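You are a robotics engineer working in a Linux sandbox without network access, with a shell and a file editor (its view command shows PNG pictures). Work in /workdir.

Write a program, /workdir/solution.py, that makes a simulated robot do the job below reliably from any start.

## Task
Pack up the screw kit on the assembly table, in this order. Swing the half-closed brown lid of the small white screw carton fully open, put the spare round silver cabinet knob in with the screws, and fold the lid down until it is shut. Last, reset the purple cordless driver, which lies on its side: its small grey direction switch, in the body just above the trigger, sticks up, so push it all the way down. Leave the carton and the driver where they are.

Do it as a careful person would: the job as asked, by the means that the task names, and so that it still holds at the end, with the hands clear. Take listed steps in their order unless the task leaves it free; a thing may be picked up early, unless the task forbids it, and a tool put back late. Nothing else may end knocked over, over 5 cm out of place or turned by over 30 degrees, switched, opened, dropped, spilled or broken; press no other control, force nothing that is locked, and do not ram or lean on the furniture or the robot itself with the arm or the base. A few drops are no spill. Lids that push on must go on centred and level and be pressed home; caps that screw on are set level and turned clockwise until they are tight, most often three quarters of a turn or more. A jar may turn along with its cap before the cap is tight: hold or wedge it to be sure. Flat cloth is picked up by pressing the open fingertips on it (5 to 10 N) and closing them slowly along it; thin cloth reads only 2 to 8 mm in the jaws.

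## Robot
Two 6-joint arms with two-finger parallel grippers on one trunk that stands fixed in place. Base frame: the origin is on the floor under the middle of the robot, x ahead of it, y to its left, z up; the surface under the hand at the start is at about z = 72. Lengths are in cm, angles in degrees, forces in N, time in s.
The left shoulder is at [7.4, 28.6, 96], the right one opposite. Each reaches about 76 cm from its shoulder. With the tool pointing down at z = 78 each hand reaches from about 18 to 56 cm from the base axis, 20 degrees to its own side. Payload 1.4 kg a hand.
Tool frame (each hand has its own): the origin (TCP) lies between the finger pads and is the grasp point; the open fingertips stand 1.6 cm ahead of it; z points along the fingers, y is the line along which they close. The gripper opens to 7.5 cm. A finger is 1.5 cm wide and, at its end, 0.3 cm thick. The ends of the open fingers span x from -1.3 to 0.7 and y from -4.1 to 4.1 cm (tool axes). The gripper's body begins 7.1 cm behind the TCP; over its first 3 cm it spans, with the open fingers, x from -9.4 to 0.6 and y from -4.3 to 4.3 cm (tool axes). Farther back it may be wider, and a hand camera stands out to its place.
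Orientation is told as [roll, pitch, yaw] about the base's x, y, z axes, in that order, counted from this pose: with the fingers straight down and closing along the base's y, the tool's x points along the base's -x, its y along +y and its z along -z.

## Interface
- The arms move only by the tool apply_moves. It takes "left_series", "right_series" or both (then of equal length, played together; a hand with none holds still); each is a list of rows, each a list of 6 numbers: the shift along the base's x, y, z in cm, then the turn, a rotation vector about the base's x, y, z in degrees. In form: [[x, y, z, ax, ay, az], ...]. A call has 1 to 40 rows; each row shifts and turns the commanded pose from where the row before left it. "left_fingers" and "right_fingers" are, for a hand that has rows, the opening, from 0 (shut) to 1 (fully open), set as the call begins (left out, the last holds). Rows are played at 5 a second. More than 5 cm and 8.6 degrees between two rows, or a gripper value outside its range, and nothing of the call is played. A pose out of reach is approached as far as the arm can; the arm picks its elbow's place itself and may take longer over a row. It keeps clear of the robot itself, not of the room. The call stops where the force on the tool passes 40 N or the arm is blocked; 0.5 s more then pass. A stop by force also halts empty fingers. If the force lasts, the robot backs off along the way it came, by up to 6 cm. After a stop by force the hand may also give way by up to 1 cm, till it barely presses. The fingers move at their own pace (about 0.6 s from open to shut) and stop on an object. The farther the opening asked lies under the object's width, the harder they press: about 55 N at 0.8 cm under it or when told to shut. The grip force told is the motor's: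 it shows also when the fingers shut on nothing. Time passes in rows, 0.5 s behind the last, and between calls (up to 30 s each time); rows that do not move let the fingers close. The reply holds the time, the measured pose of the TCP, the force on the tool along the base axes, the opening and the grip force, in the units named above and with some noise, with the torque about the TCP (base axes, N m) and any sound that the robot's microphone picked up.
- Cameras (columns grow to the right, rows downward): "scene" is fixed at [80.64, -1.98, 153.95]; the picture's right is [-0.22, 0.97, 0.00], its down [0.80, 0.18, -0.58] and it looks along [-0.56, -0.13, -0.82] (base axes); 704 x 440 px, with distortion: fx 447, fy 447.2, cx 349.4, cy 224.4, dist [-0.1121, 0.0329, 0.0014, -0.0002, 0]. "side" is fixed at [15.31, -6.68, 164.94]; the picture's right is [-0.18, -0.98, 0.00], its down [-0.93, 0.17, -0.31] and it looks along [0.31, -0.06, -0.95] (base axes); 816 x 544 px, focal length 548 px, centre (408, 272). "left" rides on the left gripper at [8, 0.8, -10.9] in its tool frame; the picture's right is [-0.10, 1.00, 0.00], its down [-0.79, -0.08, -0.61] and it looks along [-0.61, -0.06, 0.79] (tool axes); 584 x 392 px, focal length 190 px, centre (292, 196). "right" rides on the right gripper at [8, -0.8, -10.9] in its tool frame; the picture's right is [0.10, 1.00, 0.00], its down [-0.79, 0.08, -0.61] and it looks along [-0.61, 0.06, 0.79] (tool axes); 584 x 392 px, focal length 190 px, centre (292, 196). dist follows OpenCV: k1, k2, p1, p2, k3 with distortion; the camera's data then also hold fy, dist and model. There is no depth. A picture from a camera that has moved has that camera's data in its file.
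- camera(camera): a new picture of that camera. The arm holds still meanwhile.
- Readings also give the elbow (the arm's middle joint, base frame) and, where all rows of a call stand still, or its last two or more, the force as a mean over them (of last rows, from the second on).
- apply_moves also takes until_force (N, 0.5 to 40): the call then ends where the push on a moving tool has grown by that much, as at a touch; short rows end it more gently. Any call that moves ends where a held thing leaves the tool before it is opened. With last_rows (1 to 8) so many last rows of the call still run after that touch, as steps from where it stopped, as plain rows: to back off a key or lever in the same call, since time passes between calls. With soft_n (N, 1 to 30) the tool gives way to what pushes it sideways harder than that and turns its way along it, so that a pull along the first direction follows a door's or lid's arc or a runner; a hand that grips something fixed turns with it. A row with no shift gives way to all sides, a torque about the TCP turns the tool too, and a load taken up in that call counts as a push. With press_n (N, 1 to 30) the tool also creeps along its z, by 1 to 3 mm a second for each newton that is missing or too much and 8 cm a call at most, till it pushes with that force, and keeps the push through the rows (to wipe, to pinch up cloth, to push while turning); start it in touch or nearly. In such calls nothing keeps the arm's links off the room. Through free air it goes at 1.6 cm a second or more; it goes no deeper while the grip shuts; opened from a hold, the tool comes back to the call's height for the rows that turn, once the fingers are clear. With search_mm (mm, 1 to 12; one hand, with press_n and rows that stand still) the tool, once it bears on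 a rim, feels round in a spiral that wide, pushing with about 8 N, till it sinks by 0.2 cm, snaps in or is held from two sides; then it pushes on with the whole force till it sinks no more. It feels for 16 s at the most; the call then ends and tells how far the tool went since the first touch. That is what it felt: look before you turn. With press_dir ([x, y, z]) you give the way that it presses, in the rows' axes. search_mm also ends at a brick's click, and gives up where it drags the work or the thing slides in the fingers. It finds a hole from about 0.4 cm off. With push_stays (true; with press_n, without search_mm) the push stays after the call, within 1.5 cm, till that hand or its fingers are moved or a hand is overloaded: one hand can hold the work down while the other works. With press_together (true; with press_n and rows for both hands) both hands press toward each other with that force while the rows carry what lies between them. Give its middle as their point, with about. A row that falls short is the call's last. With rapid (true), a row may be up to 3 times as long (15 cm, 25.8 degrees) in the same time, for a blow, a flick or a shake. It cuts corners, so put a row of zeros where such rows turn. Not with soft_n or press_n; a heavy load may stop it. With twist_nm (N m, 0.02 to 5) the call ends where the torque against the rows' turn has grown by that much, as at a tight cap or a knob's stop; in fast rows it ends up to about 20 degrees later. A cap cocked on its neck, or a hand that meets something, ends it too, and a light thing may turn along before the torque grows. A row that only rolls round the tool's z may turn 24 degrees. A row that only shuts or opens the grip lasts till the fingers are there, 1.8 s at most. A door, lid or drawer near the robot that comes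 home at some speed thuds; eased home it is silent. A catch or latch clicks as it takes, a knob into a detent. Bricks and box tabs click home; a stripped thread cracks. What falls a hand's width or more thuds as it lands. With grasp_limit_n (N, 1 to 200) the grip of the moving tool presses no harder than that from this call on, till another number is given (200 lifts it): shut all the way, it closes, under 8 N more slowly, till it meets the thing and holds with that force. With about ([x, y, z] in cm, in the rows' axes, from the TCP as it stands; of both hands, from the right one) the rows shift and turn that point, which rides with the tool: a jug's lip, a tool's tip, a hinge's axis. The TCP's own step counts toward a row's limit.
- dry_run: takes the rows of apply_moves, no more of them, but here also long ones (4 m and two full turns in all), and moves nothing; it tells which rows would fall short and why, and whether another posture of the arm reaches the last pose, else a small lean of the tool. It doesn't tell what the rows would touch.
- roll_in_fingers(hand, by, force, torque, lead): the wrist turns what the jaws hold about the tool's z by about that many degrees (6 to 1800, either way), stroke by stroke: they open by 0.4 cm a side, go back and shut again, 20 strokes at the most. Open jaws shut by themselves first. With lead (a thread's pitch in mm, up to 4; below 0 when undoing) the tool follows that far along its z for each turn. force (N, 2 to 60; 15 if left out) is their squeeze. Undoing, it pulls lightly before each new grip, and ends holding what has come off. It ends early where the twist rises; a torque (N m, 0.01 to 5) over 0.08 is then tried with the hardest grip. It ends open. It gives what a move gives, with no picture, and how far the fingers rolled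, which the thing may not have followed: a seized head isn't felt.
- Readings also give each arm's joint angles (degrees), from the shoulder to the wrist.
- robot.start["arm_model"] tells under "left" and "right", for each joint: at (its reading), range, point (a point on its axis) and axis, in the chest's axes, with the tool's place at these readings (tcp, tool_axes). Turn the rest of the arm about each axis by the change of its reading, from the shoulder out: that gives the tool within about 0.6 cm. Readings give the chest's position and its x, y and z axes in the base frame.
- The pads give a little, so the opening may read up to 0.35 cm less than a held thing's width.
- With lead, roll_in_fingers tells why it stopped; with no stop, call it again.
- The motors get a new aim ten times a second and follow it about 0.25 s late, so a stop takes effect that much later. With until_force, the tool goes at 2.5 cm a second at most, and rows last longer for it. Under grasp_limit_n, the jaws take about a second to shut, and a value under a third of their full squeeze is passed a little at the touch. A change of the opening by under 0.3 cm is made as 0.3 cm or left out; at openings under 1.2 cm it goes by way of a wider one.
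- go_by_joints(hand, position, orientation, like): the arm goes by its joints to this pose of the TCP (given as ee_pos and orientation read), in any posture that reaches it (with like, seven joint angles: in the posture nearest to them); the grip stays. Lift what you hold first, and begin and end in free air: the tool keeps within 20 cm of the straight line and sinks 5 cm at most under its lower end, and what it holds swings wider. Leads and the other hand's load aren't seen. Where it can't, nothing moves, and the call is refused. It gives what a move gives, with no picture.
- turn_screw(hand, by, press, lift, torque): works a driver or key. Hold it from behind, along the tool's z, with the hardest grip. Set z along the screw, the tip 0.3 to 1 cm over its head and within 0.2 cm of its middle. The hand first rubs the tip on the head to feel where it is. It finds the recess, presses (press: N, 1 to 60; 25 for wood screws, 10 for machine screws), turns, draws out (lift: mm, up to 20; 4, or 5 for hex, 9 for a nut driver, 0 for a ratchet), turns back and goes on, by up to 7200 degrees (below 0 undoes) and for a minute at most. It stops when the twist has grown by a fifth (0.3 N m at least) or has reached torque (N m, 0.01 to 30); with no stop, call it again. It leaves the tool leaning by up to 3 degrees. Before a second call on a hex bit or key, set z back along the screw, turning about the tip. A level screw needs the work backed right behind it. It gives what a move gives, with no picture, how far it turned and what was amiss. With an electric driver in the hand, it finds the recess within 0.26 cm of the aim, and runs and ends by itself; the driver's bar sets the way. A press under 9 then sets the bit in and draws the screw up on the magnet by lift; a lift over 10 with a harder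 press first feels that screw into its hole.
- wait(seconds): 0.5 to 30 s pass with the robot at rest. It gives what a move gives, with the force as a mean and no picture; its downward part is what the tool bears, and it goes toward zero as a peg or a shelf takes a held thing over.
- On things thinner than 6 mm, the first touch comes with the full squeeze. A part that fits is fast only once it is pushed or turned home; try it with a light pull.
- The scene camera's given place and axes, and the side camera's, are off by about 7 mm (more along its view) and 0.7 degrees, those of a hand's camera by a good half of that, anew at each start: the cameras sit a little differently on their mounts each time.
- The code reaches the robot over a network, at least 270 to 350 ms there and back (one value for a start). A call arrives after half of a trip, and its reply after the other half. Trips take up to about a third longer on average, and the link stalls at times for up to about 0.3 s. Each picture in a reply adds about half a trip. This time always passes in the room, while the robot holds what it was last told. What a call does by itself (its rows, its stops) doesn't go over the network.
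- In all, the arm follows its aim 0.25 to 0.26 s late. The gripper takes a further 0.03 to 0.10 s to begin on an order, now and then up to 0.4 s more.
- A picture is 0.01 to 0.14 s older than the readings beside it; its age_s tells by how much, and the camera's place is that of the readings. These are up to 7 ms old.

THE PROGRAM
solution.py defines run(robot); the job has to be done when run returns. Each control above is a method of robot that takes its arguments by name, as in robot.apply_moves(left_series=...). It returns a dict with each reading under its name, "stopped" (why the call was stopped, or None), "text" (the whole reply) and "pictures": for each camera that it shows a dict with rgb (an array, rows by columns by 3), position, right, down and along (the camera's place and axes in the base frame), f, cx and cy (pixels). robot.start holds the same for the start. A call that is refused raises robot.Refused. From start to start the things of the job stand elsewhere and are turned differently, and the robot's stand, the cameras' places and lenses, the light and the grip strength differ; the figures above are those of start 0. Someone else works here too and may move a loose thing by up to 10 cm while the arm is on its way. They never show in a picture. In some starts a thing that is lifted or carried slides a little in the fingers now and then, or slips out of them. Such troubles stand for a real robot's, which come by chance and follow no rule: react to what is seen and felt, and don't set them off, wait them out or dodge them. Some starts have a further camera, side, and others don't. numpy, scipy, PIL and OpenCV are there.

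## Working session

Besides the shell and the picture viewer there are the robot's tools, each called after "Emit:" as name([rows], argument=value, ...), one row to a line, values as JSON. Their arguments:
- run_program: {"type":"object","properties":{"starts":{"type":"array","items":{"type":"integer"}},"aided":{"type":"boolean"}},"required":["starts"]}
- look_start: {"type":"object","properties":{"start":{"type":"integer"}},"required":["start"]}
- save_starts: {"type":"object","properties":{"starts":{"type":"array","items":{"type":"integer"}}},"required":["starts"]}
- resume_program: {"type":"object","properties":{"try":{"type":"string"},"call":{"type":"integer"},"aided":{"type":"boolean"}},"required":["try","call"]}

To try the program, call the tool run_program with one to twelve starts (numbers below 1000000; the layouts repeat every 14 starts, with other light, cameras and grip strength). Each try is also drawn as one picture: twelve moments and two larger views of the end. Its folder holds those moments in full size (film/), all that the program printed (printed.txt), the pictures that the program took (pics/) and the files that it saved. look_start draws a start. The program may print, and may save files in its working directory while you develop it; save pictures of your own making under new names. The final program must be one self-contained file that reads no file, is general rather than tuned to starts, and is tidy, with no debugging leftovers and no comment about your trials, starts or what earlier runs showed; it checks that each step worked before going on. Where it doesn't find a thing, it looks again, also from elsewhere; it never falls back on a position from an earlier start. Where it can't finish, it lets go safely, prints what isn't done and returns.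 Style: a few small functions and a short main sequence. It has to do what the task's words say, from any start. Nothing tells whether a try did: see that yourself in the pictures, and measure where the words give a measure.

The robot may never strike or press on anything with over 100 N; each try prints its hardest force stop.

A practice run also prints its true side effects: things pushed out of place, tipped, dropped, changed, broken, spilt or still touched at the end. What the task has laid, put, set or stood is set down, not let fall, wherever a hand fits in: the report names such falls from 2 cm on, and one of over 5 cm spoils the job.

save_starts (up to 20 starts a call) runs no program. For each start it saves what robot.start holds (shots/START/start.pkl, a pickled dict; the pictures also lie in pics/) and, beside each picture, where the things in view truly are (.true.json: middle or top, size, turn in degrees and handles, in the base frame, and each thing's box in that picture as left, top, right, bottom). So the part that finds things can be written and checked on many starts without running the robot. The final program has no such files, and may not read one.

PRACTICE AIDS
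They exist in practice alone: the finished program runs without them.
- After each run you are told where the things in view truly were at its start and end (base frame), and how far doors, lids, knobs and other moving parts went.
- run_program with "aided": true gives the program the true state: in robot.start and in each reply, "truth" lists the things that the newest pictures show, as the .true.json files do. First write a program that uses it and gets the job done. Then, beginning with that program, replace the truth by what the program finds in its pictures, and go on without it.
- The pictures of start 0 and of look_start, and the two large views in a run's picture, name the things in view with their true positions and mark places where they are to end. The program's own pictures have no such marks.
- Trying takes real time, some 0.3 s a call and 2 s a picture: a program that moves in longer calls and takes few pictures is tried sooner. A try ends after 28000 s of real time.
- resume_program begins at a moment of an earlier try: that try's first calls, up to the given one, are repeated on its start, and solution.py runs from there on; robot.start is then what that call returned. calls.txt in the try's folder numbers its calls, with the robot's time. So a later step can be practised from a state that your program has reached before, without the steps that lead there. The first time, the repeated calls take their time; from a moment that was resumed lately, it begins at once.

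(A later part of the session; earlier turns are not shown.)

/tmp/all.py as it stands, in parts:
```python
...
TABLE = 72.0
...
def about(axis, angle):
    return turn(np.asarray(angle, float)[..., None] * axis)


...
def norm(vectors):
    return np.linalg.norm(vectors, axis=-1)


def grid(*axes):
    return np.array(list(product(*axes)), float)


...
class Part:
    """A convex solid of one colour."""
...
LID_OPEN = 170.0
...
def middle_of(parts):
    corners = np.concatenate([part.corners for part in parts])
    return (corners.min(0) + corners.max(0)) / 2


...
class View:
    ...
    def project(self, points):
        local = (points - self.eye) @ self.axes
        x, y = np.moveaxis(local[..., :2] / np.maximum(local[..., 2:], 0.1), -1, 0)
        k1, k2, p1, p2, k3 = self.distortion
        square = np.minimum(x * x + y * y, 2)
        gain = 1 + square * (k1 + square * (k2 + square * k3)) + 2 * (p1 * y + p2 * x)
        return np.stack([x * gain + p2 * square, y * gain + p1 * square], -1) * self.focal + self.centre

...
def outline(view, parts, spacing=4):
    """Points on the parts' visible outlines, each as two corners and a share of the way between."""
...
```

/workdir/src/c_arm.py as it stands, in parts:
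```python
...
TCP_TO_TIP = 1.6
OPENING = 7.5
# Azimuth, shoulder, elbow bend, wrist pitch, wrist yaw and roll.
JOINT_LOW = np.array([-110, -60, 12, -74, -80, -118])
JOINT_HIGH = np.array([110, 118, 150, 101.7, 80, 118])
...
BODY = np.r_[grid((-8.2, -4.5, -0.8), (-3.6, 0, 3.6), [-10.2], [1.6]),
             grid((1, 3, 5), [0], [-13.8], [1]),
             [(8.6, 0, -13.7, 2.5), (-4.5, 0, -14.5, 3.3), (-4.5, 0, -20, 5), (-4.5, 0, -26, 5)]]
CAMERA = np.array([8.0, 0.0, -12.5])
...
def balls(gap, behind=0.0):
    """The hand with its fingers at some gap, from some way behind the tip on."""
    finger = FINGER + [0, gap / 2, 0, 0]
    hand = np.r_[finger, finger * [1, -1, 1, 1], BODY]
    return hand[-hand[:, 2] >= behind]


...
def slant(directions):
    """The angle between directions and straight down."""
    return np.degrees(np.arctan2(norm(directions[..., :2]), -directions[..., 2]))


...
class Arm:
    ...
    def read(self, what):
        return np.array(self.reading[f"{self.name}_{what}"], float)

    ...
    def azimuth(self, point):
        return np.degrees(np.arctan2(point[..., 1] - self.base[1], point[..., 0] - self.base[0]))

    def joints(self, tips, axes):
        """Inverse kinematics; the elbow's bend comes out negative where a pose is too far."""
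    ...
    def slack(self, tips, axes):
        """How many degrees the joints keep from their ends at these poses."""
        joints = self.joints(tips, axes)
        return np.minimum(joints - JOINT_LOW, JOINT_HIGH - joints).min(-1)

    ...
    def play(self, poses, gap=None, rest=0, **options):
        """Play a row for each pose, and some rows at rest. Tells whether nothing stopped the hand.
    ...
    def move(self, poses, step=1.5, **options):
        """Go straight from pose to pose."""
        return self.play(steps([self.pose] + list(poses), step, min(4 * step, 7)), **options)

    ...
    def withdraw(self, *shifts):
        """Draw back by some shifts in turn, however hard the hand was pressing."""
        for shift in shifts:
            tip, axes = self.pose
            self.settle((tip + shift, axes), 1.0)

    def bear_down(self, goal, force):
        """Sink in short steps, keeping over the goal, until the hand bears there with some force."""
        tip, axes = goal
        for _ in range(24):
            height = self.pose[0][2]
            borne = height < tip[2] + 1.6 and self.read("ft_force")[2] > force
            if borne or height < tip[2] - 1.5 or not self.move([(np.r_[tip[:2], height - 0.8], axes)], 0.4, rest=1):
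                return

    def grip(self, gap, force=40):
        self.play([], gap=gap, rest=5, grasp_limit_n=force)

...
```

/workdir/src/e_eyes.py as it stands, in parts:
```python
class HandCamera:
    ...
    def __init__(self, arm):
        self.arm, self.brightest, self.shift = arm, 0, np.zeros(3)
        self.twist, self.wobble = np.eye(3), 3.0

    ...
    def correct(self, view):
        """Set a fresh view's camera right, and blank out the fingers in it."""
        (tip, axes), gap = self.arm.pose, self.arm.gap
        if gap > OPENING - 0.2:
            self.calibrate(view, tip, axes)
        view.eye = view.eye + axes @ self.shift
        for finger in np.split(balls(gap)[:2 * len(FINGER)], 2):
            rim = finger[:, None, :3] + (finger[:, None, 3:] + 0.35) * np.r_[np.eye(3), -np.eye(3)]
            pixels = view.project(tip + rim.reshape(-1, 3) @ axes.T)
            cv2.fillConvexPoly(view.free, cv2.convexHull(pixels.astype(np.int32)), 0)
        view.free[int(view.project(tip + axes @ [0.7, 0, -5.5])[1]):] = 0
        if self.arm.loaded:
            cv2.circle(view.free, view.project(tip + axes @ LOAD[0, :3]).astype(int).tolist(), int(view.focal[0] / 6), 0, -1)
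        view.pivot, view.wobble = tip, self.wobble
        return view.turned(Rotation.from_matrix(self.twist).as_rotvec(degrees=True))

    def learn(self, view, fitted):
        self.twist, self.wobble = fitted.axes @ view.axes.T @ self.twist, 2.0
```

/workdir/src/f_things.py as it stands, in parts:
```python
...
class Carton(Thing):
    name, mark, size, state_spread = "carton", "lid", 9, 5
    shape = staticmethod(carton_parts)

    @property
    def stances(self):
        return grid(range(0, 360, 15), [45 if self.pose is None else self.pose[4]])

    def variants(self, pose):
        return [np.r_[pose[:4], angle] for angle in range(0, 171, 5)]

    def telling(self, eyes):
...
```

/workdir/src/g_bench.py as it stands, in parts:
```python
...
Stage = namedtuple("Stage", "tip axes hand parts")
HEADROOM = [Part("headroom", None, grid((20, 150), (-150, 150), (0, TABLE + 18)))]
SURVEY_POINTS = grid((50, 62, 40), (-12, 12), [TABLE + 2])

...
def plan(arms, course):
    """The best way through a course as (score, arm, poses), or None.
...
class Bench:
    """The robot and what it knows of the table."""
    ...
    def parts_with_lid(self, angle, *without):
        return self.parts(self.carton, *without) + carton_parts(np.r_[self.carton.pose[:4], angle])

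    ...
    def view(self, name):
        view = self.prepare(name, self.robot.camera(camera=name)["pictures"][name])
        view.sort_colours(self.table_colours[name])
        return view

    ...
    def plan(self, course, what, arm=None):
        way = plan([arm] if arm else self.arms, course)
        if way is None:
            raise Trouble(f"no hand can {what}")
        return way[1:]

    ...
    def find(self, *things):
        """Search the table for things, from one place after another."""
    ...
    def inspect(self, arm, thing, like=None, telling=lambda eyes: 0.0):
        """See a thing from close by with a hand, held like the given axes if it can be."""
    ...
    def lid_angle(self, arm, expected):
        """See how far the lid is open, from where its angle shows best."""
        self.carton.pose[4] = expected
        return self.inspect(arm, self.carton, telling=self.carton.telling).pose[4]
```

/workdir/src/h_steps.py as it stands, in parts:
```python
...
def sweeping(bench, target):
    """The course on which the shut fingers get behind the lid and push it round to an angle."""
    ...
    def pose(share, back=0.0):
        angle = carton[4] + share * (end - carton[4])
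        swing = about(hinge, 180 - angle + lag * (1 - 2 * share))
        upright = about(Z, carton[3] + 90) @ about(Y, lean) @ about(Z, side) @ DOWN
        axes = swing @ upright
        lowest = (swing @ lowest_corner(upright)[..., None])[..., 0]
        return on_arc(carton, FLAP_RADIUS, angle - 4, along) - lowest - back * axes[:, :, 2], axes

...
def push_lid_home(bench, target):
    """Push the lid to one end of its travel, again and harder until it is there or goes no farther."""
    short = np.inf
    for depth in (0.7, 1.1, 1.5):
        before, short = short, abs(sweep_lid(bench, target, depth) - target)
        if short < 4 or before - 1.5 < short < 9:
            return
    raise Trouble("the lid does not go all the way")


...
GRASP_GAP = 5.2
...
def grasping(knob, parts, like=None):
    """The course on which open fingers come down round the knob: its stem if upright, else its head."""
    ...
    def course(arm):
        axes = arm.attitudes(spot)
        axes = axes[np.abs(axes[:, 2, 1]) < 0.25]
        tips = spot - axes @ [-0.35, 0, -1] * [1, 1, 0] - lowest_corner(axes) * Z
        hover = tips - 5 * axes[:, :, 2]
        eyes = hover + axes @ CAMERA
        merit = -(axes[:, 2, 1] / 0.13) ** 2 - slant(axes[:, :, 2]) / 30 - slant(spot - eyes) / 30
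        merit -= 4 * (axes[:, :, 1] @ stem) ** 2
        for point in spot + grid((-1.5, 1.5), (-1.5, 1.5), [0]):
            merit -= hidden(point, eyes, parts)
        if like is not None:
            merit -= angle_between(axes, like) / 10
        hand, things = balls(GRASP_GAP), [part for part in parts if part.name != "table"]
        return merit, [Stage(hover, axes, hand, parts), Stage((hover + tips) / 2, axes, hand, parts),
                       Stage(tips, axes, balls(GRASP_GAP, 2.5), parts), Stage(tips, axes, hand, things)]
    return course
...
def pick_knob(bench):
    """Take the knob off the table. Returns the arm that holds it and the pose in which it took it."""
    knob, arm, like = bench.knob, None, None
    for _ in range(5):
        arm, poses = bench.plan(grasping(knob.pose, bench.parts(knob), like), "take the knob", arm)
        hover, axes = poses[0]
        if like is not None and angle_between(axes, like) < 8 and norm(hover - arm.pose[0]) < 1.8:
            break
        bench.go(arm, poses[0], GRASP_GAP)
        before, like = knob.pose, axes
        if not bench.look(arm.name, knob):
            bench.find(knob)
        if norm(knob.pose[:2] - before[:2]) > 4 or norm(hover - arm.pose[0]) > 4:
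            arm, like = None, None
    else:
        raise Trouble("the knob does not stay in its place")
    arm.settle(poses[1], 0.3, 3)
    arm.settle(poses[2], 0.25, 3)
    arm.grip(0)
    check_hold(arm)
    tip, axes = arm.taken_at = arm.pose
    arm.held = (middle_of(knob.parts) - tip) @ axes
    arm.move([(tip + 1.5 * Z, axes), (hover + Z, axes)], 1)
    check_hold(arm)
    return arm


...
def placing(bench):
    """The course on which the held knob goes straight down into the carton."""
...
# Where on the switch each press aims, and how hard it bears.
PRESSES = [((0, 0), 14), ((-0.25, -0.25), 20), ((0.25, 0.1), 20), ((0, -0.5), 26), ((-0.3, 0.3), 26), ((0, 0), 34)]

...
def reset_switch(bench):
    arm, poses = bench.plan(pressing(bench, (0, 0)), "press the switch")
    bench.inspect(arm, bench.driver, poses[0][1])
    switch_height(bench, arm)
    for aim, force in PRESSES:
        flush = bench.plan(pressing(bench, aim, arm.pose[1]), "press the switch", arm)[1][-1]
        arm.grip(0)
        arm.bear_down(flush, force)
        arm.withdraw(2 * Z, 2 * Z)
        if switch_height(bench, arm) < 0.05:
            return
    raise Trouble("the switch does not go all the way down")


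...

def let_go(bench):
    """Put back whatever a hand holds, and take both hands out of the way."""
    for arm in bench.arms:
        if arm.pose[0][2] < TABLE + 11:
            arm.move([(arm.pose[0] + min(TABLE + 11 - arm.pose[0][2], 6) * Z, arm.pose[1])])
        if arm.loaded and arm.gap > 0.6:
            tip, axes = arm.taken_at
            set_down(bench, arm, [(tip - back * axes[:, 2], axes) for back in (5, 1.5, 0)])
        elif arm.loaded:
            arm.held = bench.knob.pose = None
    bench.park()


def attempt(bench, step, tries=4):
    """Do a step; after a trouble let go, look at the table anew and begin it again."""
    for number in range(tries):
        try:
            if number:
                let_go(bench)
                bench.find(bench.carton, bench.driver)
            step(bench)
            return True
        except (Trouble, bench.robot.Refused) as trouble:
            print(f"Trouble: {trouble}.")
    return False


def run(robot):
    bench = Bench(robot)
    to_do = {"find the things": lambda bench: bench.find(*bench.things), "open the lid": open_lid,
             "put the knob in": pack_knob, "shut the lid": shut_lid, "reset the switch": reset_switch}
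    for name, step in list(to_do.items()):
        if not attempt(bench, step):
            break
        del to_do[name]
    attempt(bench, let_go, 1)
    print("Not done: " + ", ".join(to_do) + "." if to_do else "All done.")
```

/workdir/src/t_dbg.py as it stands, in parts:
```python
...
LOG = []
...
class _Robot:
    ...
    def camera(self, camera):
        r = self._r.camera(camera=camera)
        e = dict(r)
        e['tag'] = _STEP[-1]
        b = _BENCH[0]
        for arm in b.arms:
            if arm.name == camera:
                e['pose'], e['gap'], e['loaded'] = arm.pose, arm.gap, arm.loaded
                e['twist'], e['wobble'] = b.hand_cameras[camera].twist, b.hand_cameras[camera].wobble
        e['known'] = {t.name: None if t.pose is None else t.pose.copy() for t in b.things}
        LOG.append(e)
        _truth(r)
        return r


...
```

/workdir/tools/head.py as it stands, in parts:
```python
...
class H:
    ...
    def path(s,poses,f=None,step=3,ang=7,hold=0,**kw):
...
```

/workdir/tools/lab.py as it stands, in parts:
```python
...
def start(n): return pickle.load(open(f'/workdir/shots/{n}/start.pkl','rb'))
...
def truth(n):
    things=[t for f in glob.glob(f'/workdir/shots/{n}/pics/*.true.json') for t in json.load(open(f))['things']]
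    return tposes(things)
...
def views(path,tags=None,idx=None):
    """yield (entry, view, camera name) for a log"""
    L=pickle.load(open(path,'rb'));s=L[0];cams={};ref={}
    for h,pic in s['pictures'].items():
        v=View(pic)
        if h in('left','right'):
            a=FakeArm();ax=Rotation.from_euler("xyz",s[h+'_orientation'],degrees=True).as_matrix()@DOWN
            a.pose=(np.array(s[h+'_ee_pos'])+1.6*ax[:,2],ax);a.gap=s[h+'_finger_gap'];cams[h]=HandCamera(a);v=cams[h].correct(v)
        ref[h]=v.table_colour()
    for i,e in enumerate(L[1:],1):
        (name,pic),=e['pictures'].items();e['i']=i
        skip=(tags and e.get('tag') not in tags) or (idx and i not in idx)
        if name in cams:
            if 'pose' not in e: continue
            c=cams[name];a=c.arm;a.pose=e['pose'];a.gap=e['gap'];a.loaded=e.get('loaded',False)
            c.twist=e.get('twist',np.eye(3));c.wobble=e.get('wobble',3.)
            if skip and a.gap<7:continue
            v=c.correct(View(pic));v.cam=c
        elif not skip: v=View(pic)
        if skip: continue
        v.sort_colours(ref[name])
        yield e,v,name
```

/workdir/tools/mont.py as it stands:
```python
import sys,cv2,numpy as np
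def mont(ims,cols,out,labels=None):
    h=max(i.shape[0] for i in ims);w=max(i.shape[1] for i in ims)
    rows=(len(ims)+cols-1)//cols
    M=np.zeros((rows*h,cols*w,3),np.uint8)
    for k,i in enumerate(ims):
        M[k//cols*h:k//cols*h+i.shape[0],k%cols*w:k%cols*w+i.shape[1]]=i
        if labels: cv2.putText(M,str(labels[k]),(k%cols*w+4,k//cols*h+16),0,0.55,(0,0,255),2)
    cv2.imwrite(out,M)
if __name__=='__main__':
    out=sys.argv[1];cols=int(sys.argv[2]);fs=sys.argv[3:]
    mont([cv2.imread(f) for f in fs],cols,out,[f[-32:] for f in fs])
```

Emit:
run_program(starts=[9,1,11], aided=true)

```text
start 9: the program ran to its end; ended at 296 s after 90 calls; force stops 0; side effects: none; picture: runs/012_start9/film.png
truly, at the start (base frame, cm): carton lid middle [55.8, 2.9, 83.1], turned to 39.8 degrees (shut 0.0, open 170.0); cabinet knob middle [66.5, 9.6, 73.3], turned 90.0 degrees; open screw carton middle [55.9, 2.1, 75.7], turned 95.0 degrees; cordless driver direction switch middle [62.2, -16.0, 75.5], slid to 0.8 (shut 0.0, open 0.8); carcass screw middle [51.7, 0.4, 72.8], turned 101.0 degrees; carcass screw middle [53.9, 1.1, 72.8], turned 96.0 degrees; carcass screw middle [55.6, 3.4, 72.8], turned 93.0 degrees; carcass screw middle [58.1, 1.3, 72.8], turned 100.0 degrees; carcass screw middle [60.2, 3.4, 72.8], turned 102.0 degrees
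truly, at the end (base frame, cm): carton lid middle [55.8, 2.9, 83.1], turned to 39.8 degrees (shut 0.0, open 170.0); cabinet knob middle [66.5, 9.6, 73.3], turned 90.0 degrees; open screw carton middle [55.9, 2.1, 75.7], turned 95.0 degrees; cordless driver direction switch middle [62.2, -16.0, 75.5], slid to 0.8 (shut 0.0, open 0.8); battery pack middle [59.0, -29.8, 75.7], turned -18.0 degrees
truly, parts that move: carton lid turns from 0 (shut) to 170 (open) degrees: 39.8 at the start, 39.8 to 39.8 on the way, 39.8 at the end; cordless driver direction switch slides from 0 (shut) to 8 (open) mm: 8 at the start, 8 to 8 on the way, 8 at the end; cordless driver chuck turns from 0 (shut) to 360 (open) degrees: -0 at the start, -0 to -0 on the way, -0 at the end; cordless driver trigger slides from 0 (shut) to 8 (open) mm: -0 at the start, -0 to -0 on the way, -0 at the end
  #34 scene driver [ 62.8 -16.2  71.8 342.2   0.8] c0.89 e0.88 err [ 0.6 -0.2 -0.2  0.2 -0. ]
  #34 scene knob [67.5  9.7 72.  -0.8 -0. ] c0.77 e0.85 err [ 1.   0.1 -0.  -0.8 -0. ]
  #35 left knob NOT SEEN [1.   0.55 0.37]
  #36 scene carton [ 56.3   2.1  71.8 274.6  39.9] c0.90 e0.95 err [ 0.4 -0.  -0.2 -0.4  0.1]
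  #36 scene driver [ 62.8 -16.1  71.8 342.2   0.8] c0.90 e0.90 err [ 0.6 -0.1 -0.2  0.2 -0. ]
  #36 scene knob [67.5  9.7 72.  -0.8 -0. ] c0.77 e0.85 err [ 1.   0.1 -0.  -0.8 -0. ]
Trouble: the knob does not stay in its place.
let_go 222.9
  #37 scene carton [ 56.3   2.1  71.8 274.6  39.9] c0.91 e0.95 err [ 0.4 -0.  -0.2 -0.4  0.1]
  #37 scene driver [ 62.8 -16.1  71.8 342.2   0.8] c0.90 e0.87 err [ 0.6 -0.1 -0.2  0.2 -0. ]
move_knob_aside 222.9
pick_knob 222.9
  #39 left knob NOT SEEN [1.   0.52 0.38]
  #40 scene carton [ 56.3   2.   71.8 274.6  40. ] c0.91 e0.96 err [ 0.4 -0.1 -0.2 -0.4  0.2]
  #40 scene driver [ 62.7 -16.1  71.8 342.3   0.8] c0.90 e0.90 err [ 0.5 -0.1 -0.2  0.3 -0. ]
  #40 scene knob [67.5  9.7 72.  -0.8 -0. ] c0.77 e0.85 err [ 1.   0.1 -0.  -0.8 -0. ]
  #41 left knob NOT SEEN [1.   0.43 0.47]
  #42 scene carton [ 56.3   2.   71.8 274.6  40. ] c0.91 e0.94 err [ 0.4 -0.1 -0.2 -0.4  0.2]
  #42 scene driver [ 62.8 -16.2  71.8 342.2   0.8] c0.89 e0.89 err [ 0.6 -0.2 -0.2  0.2 -0. ]
  #42 scene knob [67.5  9.7 72.  -0.9 -0. ] c0.76 e0.85 err [ 1.   0.1 -0.  -0.9 -0. ]
  #43 left knob NOT SEEN [1.   0.48 0.47]
  #44 scene carton [ 56.2   2.   71.8 274.6  40. ] c0.91 e0.95 err [ 0.3 -0.1 -0.2 -0.4  0.2]
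  #44 scene driver [ 62.8 -16.2  71.8 342.2   0.8] c0.89 e0.89 err [ 0.6 -0.2 -0.2  0.2 -0. ]
  #44 scene knob [67.5  9.7 72.  -0.9 -0. ] c0.76 e0.85 err [ 1.   0.1 -0.  -0.9 -0. ]
  #45 left knob NOT SEEN [1.   0.44 0.55]
  #46 scene carton [ 56.3   2.1  71.7 274.6  39.9] c0.90 e0.95 err [ 0.4 -0.  -0.3 -0.4  0.1]
  #46 scene driver [ 62.8 -16.2  71.9 342.2   0.8] c0.89 e0.88 err [ 0.6 -0.2 -0.1  0.2 -0. ]
  #46 scene knob [67.5  9.7 72.  -1.  -0. ] c0.76 e0.85 err [ 1.   0.1 -0.  -1.  -0. ]
  #47 left knob NOT SEEN [1.   0.53 0.38]
  #48 scene carton [ 56.2   2.1  71.8 274.6  40. ] c0.91 e0.96 err [ 0.3 -0.  -0.2 -0.4  0.2]
  #48 scene driver [ 62.8 -16.2  71.8 342.2   0.8] c0.89 e0.90 err [ 0.6 -0.2 -0.2  0.2 -0. ]
  #48 scene knob [67.5  9.7 72.  -1.1 -0. ] c0.76 e0.85 err [ 1.   0.1 -0.  -1.1 -0. ]
Trouble: the knob does not stay in its place.
let_go 295.2
Not done: open the lid, put the knob in, shut the lid, reset the switch.

start 1: the program ran to its end; ended at 350 s after 171 calls; force stops 0; side effects: none; picture: runs/012_start1/film.png
truly, at the start (base frame, cm): carton lid middle [51.9, 4.5, 83.1], turned to 39.8 degrees (shut 0.0, open 170.0); cabinet knob middle [69.2, -0.9, 73.3], turned -121.0 degrees; open screw carton middle [51.8, 3.7, 75.7], turned 80.0 degrees; cordless driver direction switch middle [67.2, -16.0, 75.5], slid to 0.8 (shut 0.0, open 0.8); carcass screw middle [47.4, 3.1, 72.8], turned 87.0 degrees; carcass screw middle [49.6, 3.2, 72.8], turned 82.0 degrees; carcass screw middle [51.8, 5.1, 72.8], turned 78.0 degrees; carcass screw middle [53.7, 2.4, 72.8], turned 86.0 degrees; battery pack middle [64.0, -29.7, 75.7], turned -18.0 degrees
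truly, at the end (base frame, cm): carton lid middle [52.0, 3.0, 79.6], turned to -0.0 degrees (shut 0.0, open 170.0); cabinet knob middle [52.6, 1.4, 73.7], turned -112.0 degrees; open screw carton middle [52.1, 3.4, 75.7], turned 79.0 degrees; cordless driver direction switch middle [67.1, -16.0, 74.7], slid to -0.0 (shut 0.0, open 0.8)
truly, parts that move: carton lid turns from 0 (shut) to 170 (open) degrees: 39.8 at the start, -0 to 170 on the way, -0 at the end; cordless driver direction switch slides from 0 (shut) to 8 (open) mm: 8 at the start, 0 to 8 on the way, -0 at the end; cordless driver trigger slides from 0 (shut) to 8 (open) mm: -0 at the start, -0 to -0 on the way, -0 at the end; cordless driver chuck turns from 0 (shut) to 360 (open) degrees: -0 at the start, -0 to -0 on the way, -0 at the end; battery release button turns from 0 (shut) to 10 (open) degrees: -0 at the start, -0 to -0 on the way, -0 at the end
.99 err [ 0.  -0.2  0.3 -0.9 -0.7]
   contents 1.4142135623730951
raise_lid 74.6
  #7 left carton [ 51.4   3.4  71.9 260.4 168. ] c0.75 e0.90 err [-0.4 -0.4 -0.1 -0.6 -2. ]
  #8 left carton [ 52.1   3.1  72.1 258.9 121.6] c0.82 e0.87 err [-0.  -0.4  0.1 -0.1  2.1]
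sweep_lid 110.4
  #9 left carton [ 52.2   3.2  72.1 258.7 121.7] c0.83 e0.93 err [ 0.1 -0.3  0.1 -0.3  2.2]
  #10 left carton [ 51.9   3.5  72.6 259.   -1.3] c0.78 e0.86 err [-0.2  0.1  0.6  0.  -1.3]
reset_switch 137.2
  #11 right driver [ 67.4 -15.9  72.1 340.8   0.8] c0.87 e0.91 err [ 0.2  0.1  0.1 -1.2  0. ]
switch_height 147.2
  #12 right driver [ 67.4 -15.7  72.1 341.1   0.8] c0.91 e0.85 err [ 0.2  0.3  0.1 -0.9  0. ]
   height 0.6000000000000001 [0.76 0.78 0.86 0.9  0.92 0.93 0.95 0.94] true 0.8
Trouble: the right hand does not get to its place.
let_go 186.3
  #13 scene carton [ 53.3   2.7  72.4 259.3   0.8] c0.81 e0.90 err [ 1.2 -0.7  0.4  0.3  0.8]
  #13 scene driver [ 68.3 -16.8  73.  341.9   0.8] c0.88 e0.90 err [ 1.2 -0.8  1.  -0.1  0.8]
reset_switch 193.0
  #14 right driver [ 67.5 -15.9  72.1 340.7   0.8] c0.88 e0.87 err [ 0.4  0.1  0.1 -1.3  0.8]
switch_height 198.7
  #15 right driver [ 67.4 -15.7  72.  341.    0.8] c0.86 e0.83 err [ 0.3  0.3  0.  -1.   0.8]
   height 0.0 [0.9  0.8  0.77 0.76 0.76 0.76 0.78 0.79] true -0.0
Trouble: the right hand does not get to its place.
let_go 237.8
  #16 scene carton [ 53.4   2.6  72.4 259.3   1. ] c0.81 e0.91 err [ 1.3 -0.8  0.4  0.3  1. ]
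  #16 scene driver [ 68.3 -16.7  73.  342.    0.8] c0.88 e0.91 err [ 1.2 -0.7  1.  -0.   0.8]
reset_switch 244.5
  #17 right driver [ 67.5 -15.9  72.1 340.6   0.8] c0.89 e0.89 err [ 0.4  0.1  0.1 -1.4  0.8]
switch_height 250.2
  #18 right driver [ 67.4 -15.6  72.  341.    0.8] c0.88 e0.81 err [ 0.3  0.4  0.  -1.   0.8]
   height 0.0 [0.9  0.8  0.76 0.75 0.76 0.75 0.78 0.79] true -0.0
Trouble: the right hand does not get to its place.
let_go 289.9
  #19 scene carton [ 53.4   2.7  72.4 259.2   0.9] c0.81 e0.90 err [ 1.3 -0.7  0.4  0.2  0.9]
  #19 scene driver [ 68.3 -16.7  73.  342.1   0.8] c0.89 e0.89 err [ 1.2 -0.7  1.   0.1  0.8]
reset_switch 296.5
  #20 right driver [ 67.4 -15.9  72.1 340.6   0.8] c0.88 e0.87 err [ 0.3  0.1  0.1 -1.4  0.8]
switch_height 302.4
  #21 right driver [ 67.3 -15.7  72.  341.1   0.8] c0.92 e0.80 err [ 0.2  0.3  0.  -0.9  0.8]
   height 0.0 [0.93 0.84 0.79 0.78 0.78 0.78 0.8  0.82] true -0.0
Trouble: the right hand does not get to its place.
let_go 343.6
Not done: reset the switch.

start 11: the program ran to its end; ended at 232 s after 102 calls; force stops 0; side effects: none; picture: runs/012_start11/film.png
truly, at the start (base frame, cm): carton lid middle [44.9, -11.9, 83.1], turned to 39.8 degrees (shut 0.0, open 170.0); cabinet knob middle [46.5, 8.3, 73.3], turned 146.0 degrees; open screw carton middle [44.1, -12.1, 75.7], turned 11.0 degrees; cordless driver direction switch middle [62.2, -16.0, 75.5], slid to 0.8 (shut 0.0, open 0.8); carcass screw middle [41.9, -8.2, 72.8], turned 18.0 degrees; carcass screw middle [42.8, -10.3, 72.8], turned 13.0 degrees; carcass screw middle [45.9, -16.2, 72.8], turned 19.0 degrees; carcass screw middle [45.4, -11.7, 72.8], turned 9.0 degrees; battery pack middle [59.0, -29.8, 75.7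], turned -18.0 degrees
truly, at the end (base frame, cm): carton lid middle [43.8, -12.3, 79.6], turned to -0.0 degrees (shut 0.0, open 170.0); cabinet knob middle [46.3, -15.3, 74.1], turned -66.0 degrees; open screw carton middle [44.2, -12.2, 75.7], turned 11.0 degrees; cordless driver direction switch middle [63.2, -15.8, 74.7], slid to -0.0 (shut 0.0, open 0.8); battery pack middle [59.1, -29.3, 75.7], turned -22.0 degrees; carcass screw middle [46.5, -17.1, 72.8], turned 14.0 degrees; carcass screw middle [43.9, -14.1, 72.8], turned 19.0 degrees
truly, parts that move: carton lid turns from 0 (shut) to 170 (open) degrees: 39.8 at the start, -0 to 170 on the way, -0 at the end; cordless driver direction switch slides from 0 (shut) to 8 (open) mm: 8 at the start, -0 to 8 on the way, -0 at the end; cordless driver trigger slides from 0 (shut) to 8 (open) mm: -0 at the start, -0 to -0 on the way, -0 at the end; battery release button turns from 0 (shut) to 10 (open) degrees: -0 at the start, -0 to -0 on the way, -0 at the end; cordless driver chuck turns from 0 (shut) to 360 (open) degrees: -0 at the start, -0 to -0 on the way, -0 at the end
 err [ 1.5 -1.1  0.3 -0.5 -0. ]
  #1 scene knob NOT SEEN [1.   0.35 0.71]
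  #2 side carton [ 43.  -12.8  70.9 191.4  40.4] c0.90 e0.97 err [-1.1 -0.7 -1.1  0.4  0.6]
  #2 side driver [ 61.6 -16.5  71.4 341.9   0.8] c0.86 e0.93 err [-0.6 -0.5 -0.6 -0.1 -0. ]
  #2 side knob [46.   8.  71.9  4.  -0. ] c0.64 e0.88 err [-0.5 -0.3 -0.1  4.  -0. ]
sweep_lid 7.3
  #3 right carton [ 44.2 -12.6  71.7 187.3  39.4] c0.77 e0.78 err [ 0.1 -0.5 -0.3 -3.7 -0.4]
  #4 right carton [ 45.5 -12.2  72.  187.8 170.3] c0.47 e0.83 err [ 0.1 -0.2 -0.  -5.2  0.3]
pack_knob 35.3
pick_knob 35.3
  #5 left knob [46.3  7.6 71.9  3.5 -0. ] c0.77 e0.79 err [-0.2 -0.7 -0.1  3.5 -0. ]
  STOP left None | ["left hand out of reach, approached as far as the arm can: row 26 (row 26: the arm can't take that pose from this posture; short by 0.7 cm and 3.0 degrees)"]
  #6 left carton [ 45.7 -13.8  72.6 193.3 140.8] c0.67 e0.85 err [  0.3  -1.8   0.6   0.3 -29.2]
set_down 65.9
knob_packed 83.3
  #7 left carton [ 46.  -12.8  72.4 194.2 156.7] c0.60 e0.86 err [  0.6  -0.7   0.4   2.2 -13.3]
   contents 1.6
raise_lid 86.4
  #8 right carton [ 45.9 -12.8  71.6 189.4 150.1] c0.43 e0.75 err [  0.5  -0.7  -0.4  -2.6 -19.9]
  #9 right carton [ 45.4 -12.3  72.  189.9 170.3] c0.59 e0.86 err [-0.  -0.2  0.  -2.1  0.3]
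Trouble: the lid did not come up with the fingers.
let_go 122.9
  #10 scene carton NOT SEEN [ 1.   -0.05  0.36]
  #10 scene driver [ 63.7 -16.8  72.3 341.5   0.8] c0.64 e0.90 err [ 1.5 -0.8  0.3 -0.5 -0. ]
  #11 side carton [ 44.8 -11.   71.9 192.2 161.4] c0.64 e0.83 err [-0.6  1.1 -0.1  0.2 -8.6]
raise_lid 128.1
  #12 right carton [ 44.9 -12.   71.9 188.4 170.9] c0.63 e0.83 err [-0.5  0.1 -0.1 -3.6  0.9]
  #13 right carton [ 44.1 -12.1  72.  188.1 127.6] c0.68 e0.82 err [-0.2  0.1  0.  -2.9  2.5]
sweep_lid 158.4
  #14 right carton [ 44.8 -12.3  72.  188.  124.1] c0.68 e0.75 err [ 0.5 -0.1  0.  -3.  -1. ]
  #15 right carton [ 44.2 -12.   71.8 187.8   0.2] c0.78 e0.91 err [-0.   0.2 -0.2 -3.2  0.2]
reset_switch 181.2
  #16 right driver [ 62.9 -16.2  72.2 338.6   0.8] c0.90 e0.84 err [ 0.7 -0.2  0.2 -3.4 -0. ]
switch_height 184.5
  #17 right driver [ 62.6 -15.9  72.1 339.1   0.8] c0.82 e0.72 err [ 0.4  0.1  0.1 -2.9  0. ]
   height 0.7000000000000001 [0.75 0.76 0.85 0.89 0.91 0.94 0.94 0.95] true 0.8
switch_height 223.6
  #18 right driver [ 63.6 -15.9  72.1 335.1   0.8] c0.94 e0.72 err [ 0.4 -0.1  0.1 -6.9  0.8]
   height 0.0 [0.94 0.83 0.8  0.79 0.8  0.81 0.83 0.85] true -0.0
let_go 224.8
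All done.
```

```bash
cd /workdir && head -c 1500 runs/012_start1/calls.txt; echo; awk 'NR>=62 && NR<=95' runs/012_start1/calls.txt | cut -c1-220; cat > /tmp/vw.py <<'E'
import sys;sys.path.insert(0,'/workdir/tools')
from lab import *
# usage: vw.py thing scale run:idx,idx ...
ims=[];lab=[];k=float(sys.argv[2])
for a in sys.argv[3:]:
  run,idx=a.split(':');idx=[int(i) for i in idx.split(',')]
  for e,v,name in views(glob.glob(f'/workdir/runs/{run}/log.pkl')[0],idx=idx):
    im=np.ascontiguousarray(v.rgb[...,::-1]);P=e['known'].get(sys.argv[1])
    if P is not None:
        parts={'carton':carton_parts,'knob':knob_parts,'driver':driver_parts}[sys.argv[1]](P)
        a_,b,s=outline(v,parts,4);c=np.concatenate([p.corners for p in parts])
        for p in v.project(c[a_]+s*(c[b]-c[a_])): cv2.circle(im,tuple(p.round().astype(int)),0,(255,0,0),-1)
    ims.append(cv2.resize(im,None,fx=k*584/im.shape[1],fy=k*584/im.shape[1],interpolation=cv2.INTER_AREA));lab.append(f"{run[4:]}:{e['i']}")
mont(ims,max(1,int(1200/584/k)),'/workdir/view/a.png',lab)
E
python3 /tmp/vw.py knob 1 012_start9:35,41 012_start11:1,6
```

```text
1 3.4 s apply_moves
2 6.6 s apply_moves
3 7.0 s camera
4 13.8 s apply_moves
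5 14.2 s camera
6 16.5 s apply_moves
7 18.1 s apply_moves
8 19.3 s apply_moves
9 24.9 s apply_moves
10 26.4 s apply_moves
11 28.4 s apply_moves
12 30.9 s apply_moves
13 32.5 s apply_moves
14 34.9 s apply_moves
15 35.2 s camera
16 40.7 s apply_moves
17 41.0 s camera
18 43.2 s apply_moves
19 44.4 s apply_moves
20 46.1 s apply_moves
21 48.9 s apply_moves
22 51.1 s apply_moves
23 54.6 s apply_moves
24 54.9 s camera
25 56.8 s apply_moves
26 59.0 s apply_moves
27 61.2 s apply_moves
28 62.8 s apply_moves
29 64.1 s apply_moves
30 66.5 s apply_moves
31 69.7 s apply_moves
32 71.6 s apply_moves
33 74.6 s apply_moves
34 75.0 s camera
35 82.6 s apply_moves
36 87.3 s apply_moves
37 87.6 s camera
38 90.7 s apply_moves
39 92.0 s apply_moves
40 93.6 s apply_moves
41 94.8 s apply_moves
42 98.6 s apply_moves
43 102.5 s apply_moves
44 104.9 s apply_moves
45 106.9 s apply_moves
46 110.4 s apply_moves
47 110.7 s camera
48 116.4 s apply_moves
49 116.7 s camera
50 120.2 s apply_moves
51 121.8 s apply_moves
52 127.4 s apply_moves
53 128.8 s apply_moves
54 130.9 s apply_moves
55 133.3 s apply_moves
56 134.9 s apply_moves
57 137.2 s apply_moves
58 137.5 s camera
59 142.3 s apply_moves
60 147.2 s apply_moves
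61 147.5 s camera
62 149.8 s apply_moves
63 150.1 s camera
64 154.4 s apply_moves
65 156.0 s apply_moves
66 157.7 s apply_moves
67 159.3 s apply_moves
68 161.0 s apply_moves
69 162.6 s apply_moves
70 164.2 s apply_moves
71 1
62 149.8 s apply_moves
63 150.1 s camera
64 154.4 s apply_moves
65 156.0 s apply_moves
66 157.7 s apply_moves
67 159.3 s apply_moves
68 161.0 s apply_moves
69 162.6 s apply_moves
70 164.2 s apply_moves
71 165.8 s apply_moves
72 167.4 s apply_moves
73 169.1 s apply_moves
74 170.7 s apply_moves
75 172.3 s apply_moves
76 174.0 s apply_moves
77 175.6 s apply_moves
78 177.2 s apply_moves
79 178.8 s apply_moves
80 180.5 s apply_moves
81 181.9 s apply_moves
82 183.4 s apply_moves
83 184.9 s apply_moves
84 186.3 s apply_moves
85 187.9 s apply_moves
86 193.0 s apply_moves
87 193.3 s camera
88 198.7 s apply_moves
89 199.0 s camera
90 201.3 s apply_moves
91 201.6 s camera
92 205.9 s apply_moves
93 207.6 s apply_moves
94 209.2 s apply_moves
95 210.8 s apply_moves
```

View /workdir/view/a.png

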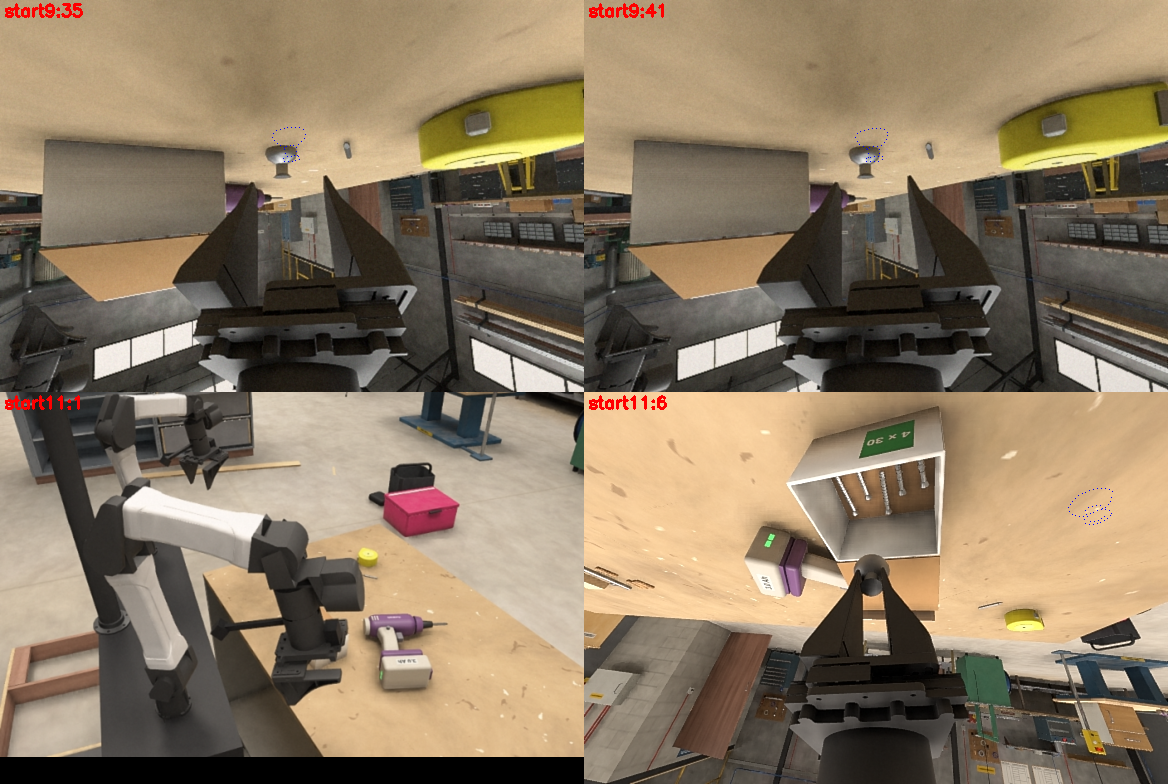

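```bash
cd /workdir && python3 - <<'E'
p='src/c_arm.py';s=open(p).read()
a=s.index('    def bear_down(');b=s.index('    def grip(')
s=s[:a]+'''    def bear_down(self, goal, force):
        """Sink toward a pose in short steps that keep over it, and press there with some force."""
        tip, axes = goal
        for height in (3.5, 2.6, 2.0, 1.5, 1.1, 0.8):
            self.move([(tip + height * Z, axes)], 0.4, rest=1)
        # The soft joints turn a push straight down into one that also slides outward.
        inward = about(Z, self.azimuth(tip)) @ X * -INWARD
        self.play([], rest=20, press_n=force, press_dir=(inward - Z).tolist())

'''+s[b:]
s=s.replace('OPENING = 7.5\n','OPENING = 7.5\nINWARD = 0.3\n')
open(p,'w').write(s)

p='src/f_things.py';s=open(p).read()
s=s.replace('''    name, mark, size, state_spread = "carton", "lid", 9, 5
    shape = staticmethod(carton_parts)
''','''    """The lid stays as it is left, so its angle is read from a picture only while lid_known is off."""

    name, mark, size, lid_known = "carton", "lid", 9, False
    shape = staticmethod(carton_parts)

    @property
    def state_spread(self):
        return 0.001 if self.lid_known else 5
''')
s=s.replace('''        return [np.r_[pose[:4], angle] for angle in range(0, 171, 5)]''','''        return [pose] if self.lid_known else [np.r_[pose[:4], angle] for angle in range(0, 171, 5)]''')
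open(p,'w').write(s)

p='src/g_bench.py';s=open(p).read()
s=s.replace('''        self.carton.pose[4] = expected
        return self.inspect(arm, self.carton, telling=self.carton.telling).pose[4]
''','''        self.carton.pose[4], self.carton.lid_known = expected, False
        self.inspect(arm, self.carton, telling=self.carton.telling)
        self.carton.pose[4], self.carton.lid_known = np.clip(self.carton.pose[4], 0, LID_OPEN), True
        return self.carton.pose[4]

    def nearest(self, thing):
        return min(self.arms, key=lambda arm: norm(arm.base - thing.pose[:3]))
''')
s=s.replace('''SURVEY_POINTS''','''CLUTTER = [Part("clutter", None, grid((20, 150), (-150, 150), (0, TABLE + 4.5)))]
SURVEY_POINTS''',1)
open(p,'w').write(s)

p='src/h_steps.py';s=open(p).read()
s=s.replace('''        if short < 4 or before - 1.5 < short < 9:
            return''','''        if short < 4 or before - 1.5 < short < 9:
            bench.carton.pose[4] = target
            return''')
s=s.replace('''slant(axes[:, :, 2]) / 30 - slant(spot - eyes) / 30
''','''slant(axes[:, :, 2]) / 30 - (slant(spot - eyes) / 40) ** 2
''')
s=s.replace('''Stage(tips, axes, balls(GRASP_GAP, 2.5), parts), Stage(tips, axes, hand, things)]''','''Stage(tips, axes, balls(GRASP_GAP, 2.5), parts), Stage(tips, axes, hand, things),
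                       Stage(tips, axes, BODY, CLUTTER)][:5]''')
s=s.replace('''    knob, arm, like = bench.knob, None, None
    for _ in range(5):
        arm, poses = bench.plan(grasping(knob.pose, bench.parts(knob), like), "take the knob", arm)
''','''    knob, arm, like = bench.knob, None, None
    for _ in range(5):
        arm, poses = bench.plan(grasping(knob.pose, bench.parts(knob), like), "take the knob", arm)
        if not bench.hand_cameras[arm.name].learnt:
            bench.inspect(arm, bench.carton, poses[0][1])
''')
s=s.replace('PRESSES = [((0, 0), 14), ((-0.25, -0.25), 20), ((0.25, 0.1), 20), ((0, -0.5), 26), ((-0.3, 0.3), 26), ((0, 0), 34)]','PRESSES = [((0, 0), 11), ((-0.25, -0.25), 16), ((0.25, 0.1), 16), ((0, -0.5), 22), ((-0.3, 0.3), 22), ((0, 0), 30)]')
s=s.replace('''        arm.withdraw(2 * Z, 2 * Z)''','''        print("   pressed", (arm.pose[0] - flush[0]) @ about(Z, bench.driver.pose[3]), arm.read("ft_force").round(0))
        arm.withdraw(4 * Z)''')
s=s.replace('''                let_go(bench)
                bench.find(bench.carton, bench.driver)
''','''                let_go(bench)
                bench.carton.lid_known = False
                bench.find(bench.carton, bench.driver)
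                bench.lid_angle(bench.nearest(bench.carton), bench.carton.pose[4])
''')
s=s.replace('''def attempt(bench''','''def survey(bench):
    bench.find(*bench.things)
    bench.carton.lid_known = True


def attempt(bench''')
s=s.replace('lambda bench: bench.find(*bench.things)','survey')
open(p,'w').write(s)
p='src/e_eyes.py';s=open(p).read()
s=s.replace("self.twist, self.wobble = np.eye(3), 3.0","self.twist, self.learnt = np.eye(3), False")
s=s.replace("view.pivot, view.wobble = tip, self.wobble","view.pivot, view.wobble = tip, 2.0 if self.learnt else 3.0")
s=s.replace("self.twist, self.wobble = fitted.axes @ view.axes.T @ self.twist, 2.0","self.twist, self.learnt = fitted.axes @ view.axes.T @ self.twist, True")
open(p,'w').write(s)
p='src/t_dbg.py';s=open(p).read()
s=s.replace("b.hand_cameras[camera].wobble","2. if b.hand_cameras[camera].learnt else 3.").replace("        LOG.append(e)","        e['lid_known'] = b.carton.lid_known\n        LOG.append(e)")
open(p,'w').write(s)
p='tools/lab.py';s=open(p).read()
s=s.replace("c.wobble=e.get('wobble',3.)","c.learnt=e.get('wobble',3.)<3")
open(p,'w').write(s)
E
cat > /tmp/pl.py <<'E'
import sys;sys.path.insert(0,'/workdir/tools')
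from lab import *
class FR:
    def __init__(s,n):s.start=start(n)
def show(tag,course,arms):
    t=time.time();w=plan(arms,course)
    if w is None:print(f'{tag} NONE',end=' | ');return
    sc,arm,poses=w;T=np.array([p[0] for p in poses]);A=np.array([p[1] for p in poses]);j=arm.joints(T,A)
    print(f'{tag} {arm.name[0]} {sc:4.1f} sk{arm.slack(T,A).min():3.0f} sl{slant(A[0,:,2]):3.0f} eye{slant(A[0]@(5*Z-CAMERA)):3.0f} {j[0,4]:3.0f}{j[0,5]:5.0f}',end=' | ');return w
for n in range(14):
    b=Bench(FR(n));T=truth(n);T.setdefault('driver',np.array([{1:67.2}.get(n%14,62.2),{7:-21,13:-21}.get(n%14,-16),72,-18,.8]))
    for th in b.things:th.pose=np.nan_to_num(T[th.name],nan=.8)
    print(f'{n:2}',end=' ')
    show('g45',grasping(b.knob.pose,b.parts_with_lid(45,b.knob)),b.arms)
    b.carton.pose[4]=170
    w=show('g170',grasping(b.knob.pose,b.parts(b.knob)),b.arms)
    if w:
        tip,ax=w[2][2];w[1].held=(middle_of(b.knob.parts)-tip)@ax;show('place',placing(b),[w[1]])
    b.knob.pose=None
    b.carton.pose[4]=125;show('shut',sweeping(b,0),b.arms);print()
E
python3 /tmp/pl.py
```

```text
 0 g45 r -0.8 sk  9 sl 22 eye  3 -22  107 | g170 r -0.8 sk  9 sl 22 eye  3 -22  107 | place r -1.5 sk 33 sl  0 eye 25  -0  -28 | shut r -0.0 sk 28 sl 22 eye 35  22   18 | 
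 1 g45 NONE | g170 NONE | shut l -0.1 sk 11 sl 11 eye 14 -11   83 | 
 2 g45 l -0.8 sk  9 sl 22 eye  3  22 -107 | g170 l -0.8 sk  9 sl 22 eye  3  22 -107 | place l -1.6 sk 24 sl  0 eye 25  -0   48 | shut r -0.0 sk 22 sl 22 eye 35  22   11 | 
 3 g45 l -0.8 sk  9 sl 22 eye  3  22 -107 | g170 l -0.8 sk  9 sl 22 eye  3  22 -107 | place l -3.4 sk 14 sl 25 eye 49  -0   20 | shut l -0.0 sk 13 sl 18 eye 15 -15   85 | 
 4 g45 l -0.4 sk 23 sl  0 eye 25  -0    0 | g170 l -5.0 sk 22 sl 30 eye  5 -28   70 | place l -1.2 sk 18 sl 10 eye 34  10  100 | shut l -0.0 sk  8 sl 21 eye 10 -20   46 | 
 5 g45 l -1.1 sk  8 sl 25 eye  3 -23  107 | g170 l -2.1 sk 13 sl 25 eye  8 -23   97 | place l -3.3 sk 15 sl 25 eye 49  -0   20 | shut l -0.0 sk 13 sl 18 eye 15 -15   85 | 
 6 g45 r -4.6 sk  6 sl 36 eye 61  11   22 | g170 r -4.6 sk  6 sl 36 eye 61  11   22 | place r -2.3 sk  7 sl 25 eye 47 -21  -92 | shut r -0.1 sk 13 sl 14 eye 13  13  -84 | 
 7 g45 r -2.5 sk 12 sl 11 eye 15  11  -81 | g170 r -1.5 sk 16 sl 14 eye 39 -10  -51 | place r -1.1 sk 25 sl  0 eye 25  -0  -47 | shut r -0.0 sk 41 sl 18 eye 24  16  -48 | 
 8 g45 r -3.0 sk 13 sl 30 eye 55  -0   -0 | g170 r -3.0 sk 13 sl 30 eye 55  -0   -0 | place r -1.1 sk 26 sl  0 eye 25  -0  -19 | shut l -0.0 sk 41 sl 18 eye 27 -15   47 | 
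 9 g45 NONE | g170 NONE | shut l -0.1 sk 13 sl 18 eye 15 -15   85 | 
10 g45 l -0.8 sk  9 sl 22 eye  3  22 -107 | g170 l -0.8 sk  9 sl 22 eye  3  22 -107 | place l -1.1 sk  8 sl 10 eye 34  -0   29 | shut l -0.0 sk 30 sl 18 eye 24  15  -56 | 
11 g45 l -0.4 sk 30 sl  0 eye 25  -0  -75 | g170 l -0.4 sk 30 sl  0 eye 25  -0  -75 | place l -1.8 sk 19 sl 27 eye 48  10   60 | shut r -2.1 sk  7 sl 15 eye 26   2  -91 | 
12 g45 l -0.8 sk  9 sl 22 eye  3 -22  107 | g170 l -0.8 sk  9 sl 22 eye  3 -22  107 | place l -1.2 sk 36 sl  5 eye 30   0    0 | shut r -0.1 sk 11 sl 11 eye 14  11  -72 | 
13 g45 l -1.1 sk  8 sl 25 eye  3  23 -107 | g170 l -1.1 sk  8 sl 25 eye  3 -23  107 | place l -1.2 sk 18 sl 10 eye 34  10  100 | shut l -0.0 sk 10 sl 21 eye 30 -20  -11 | 
```

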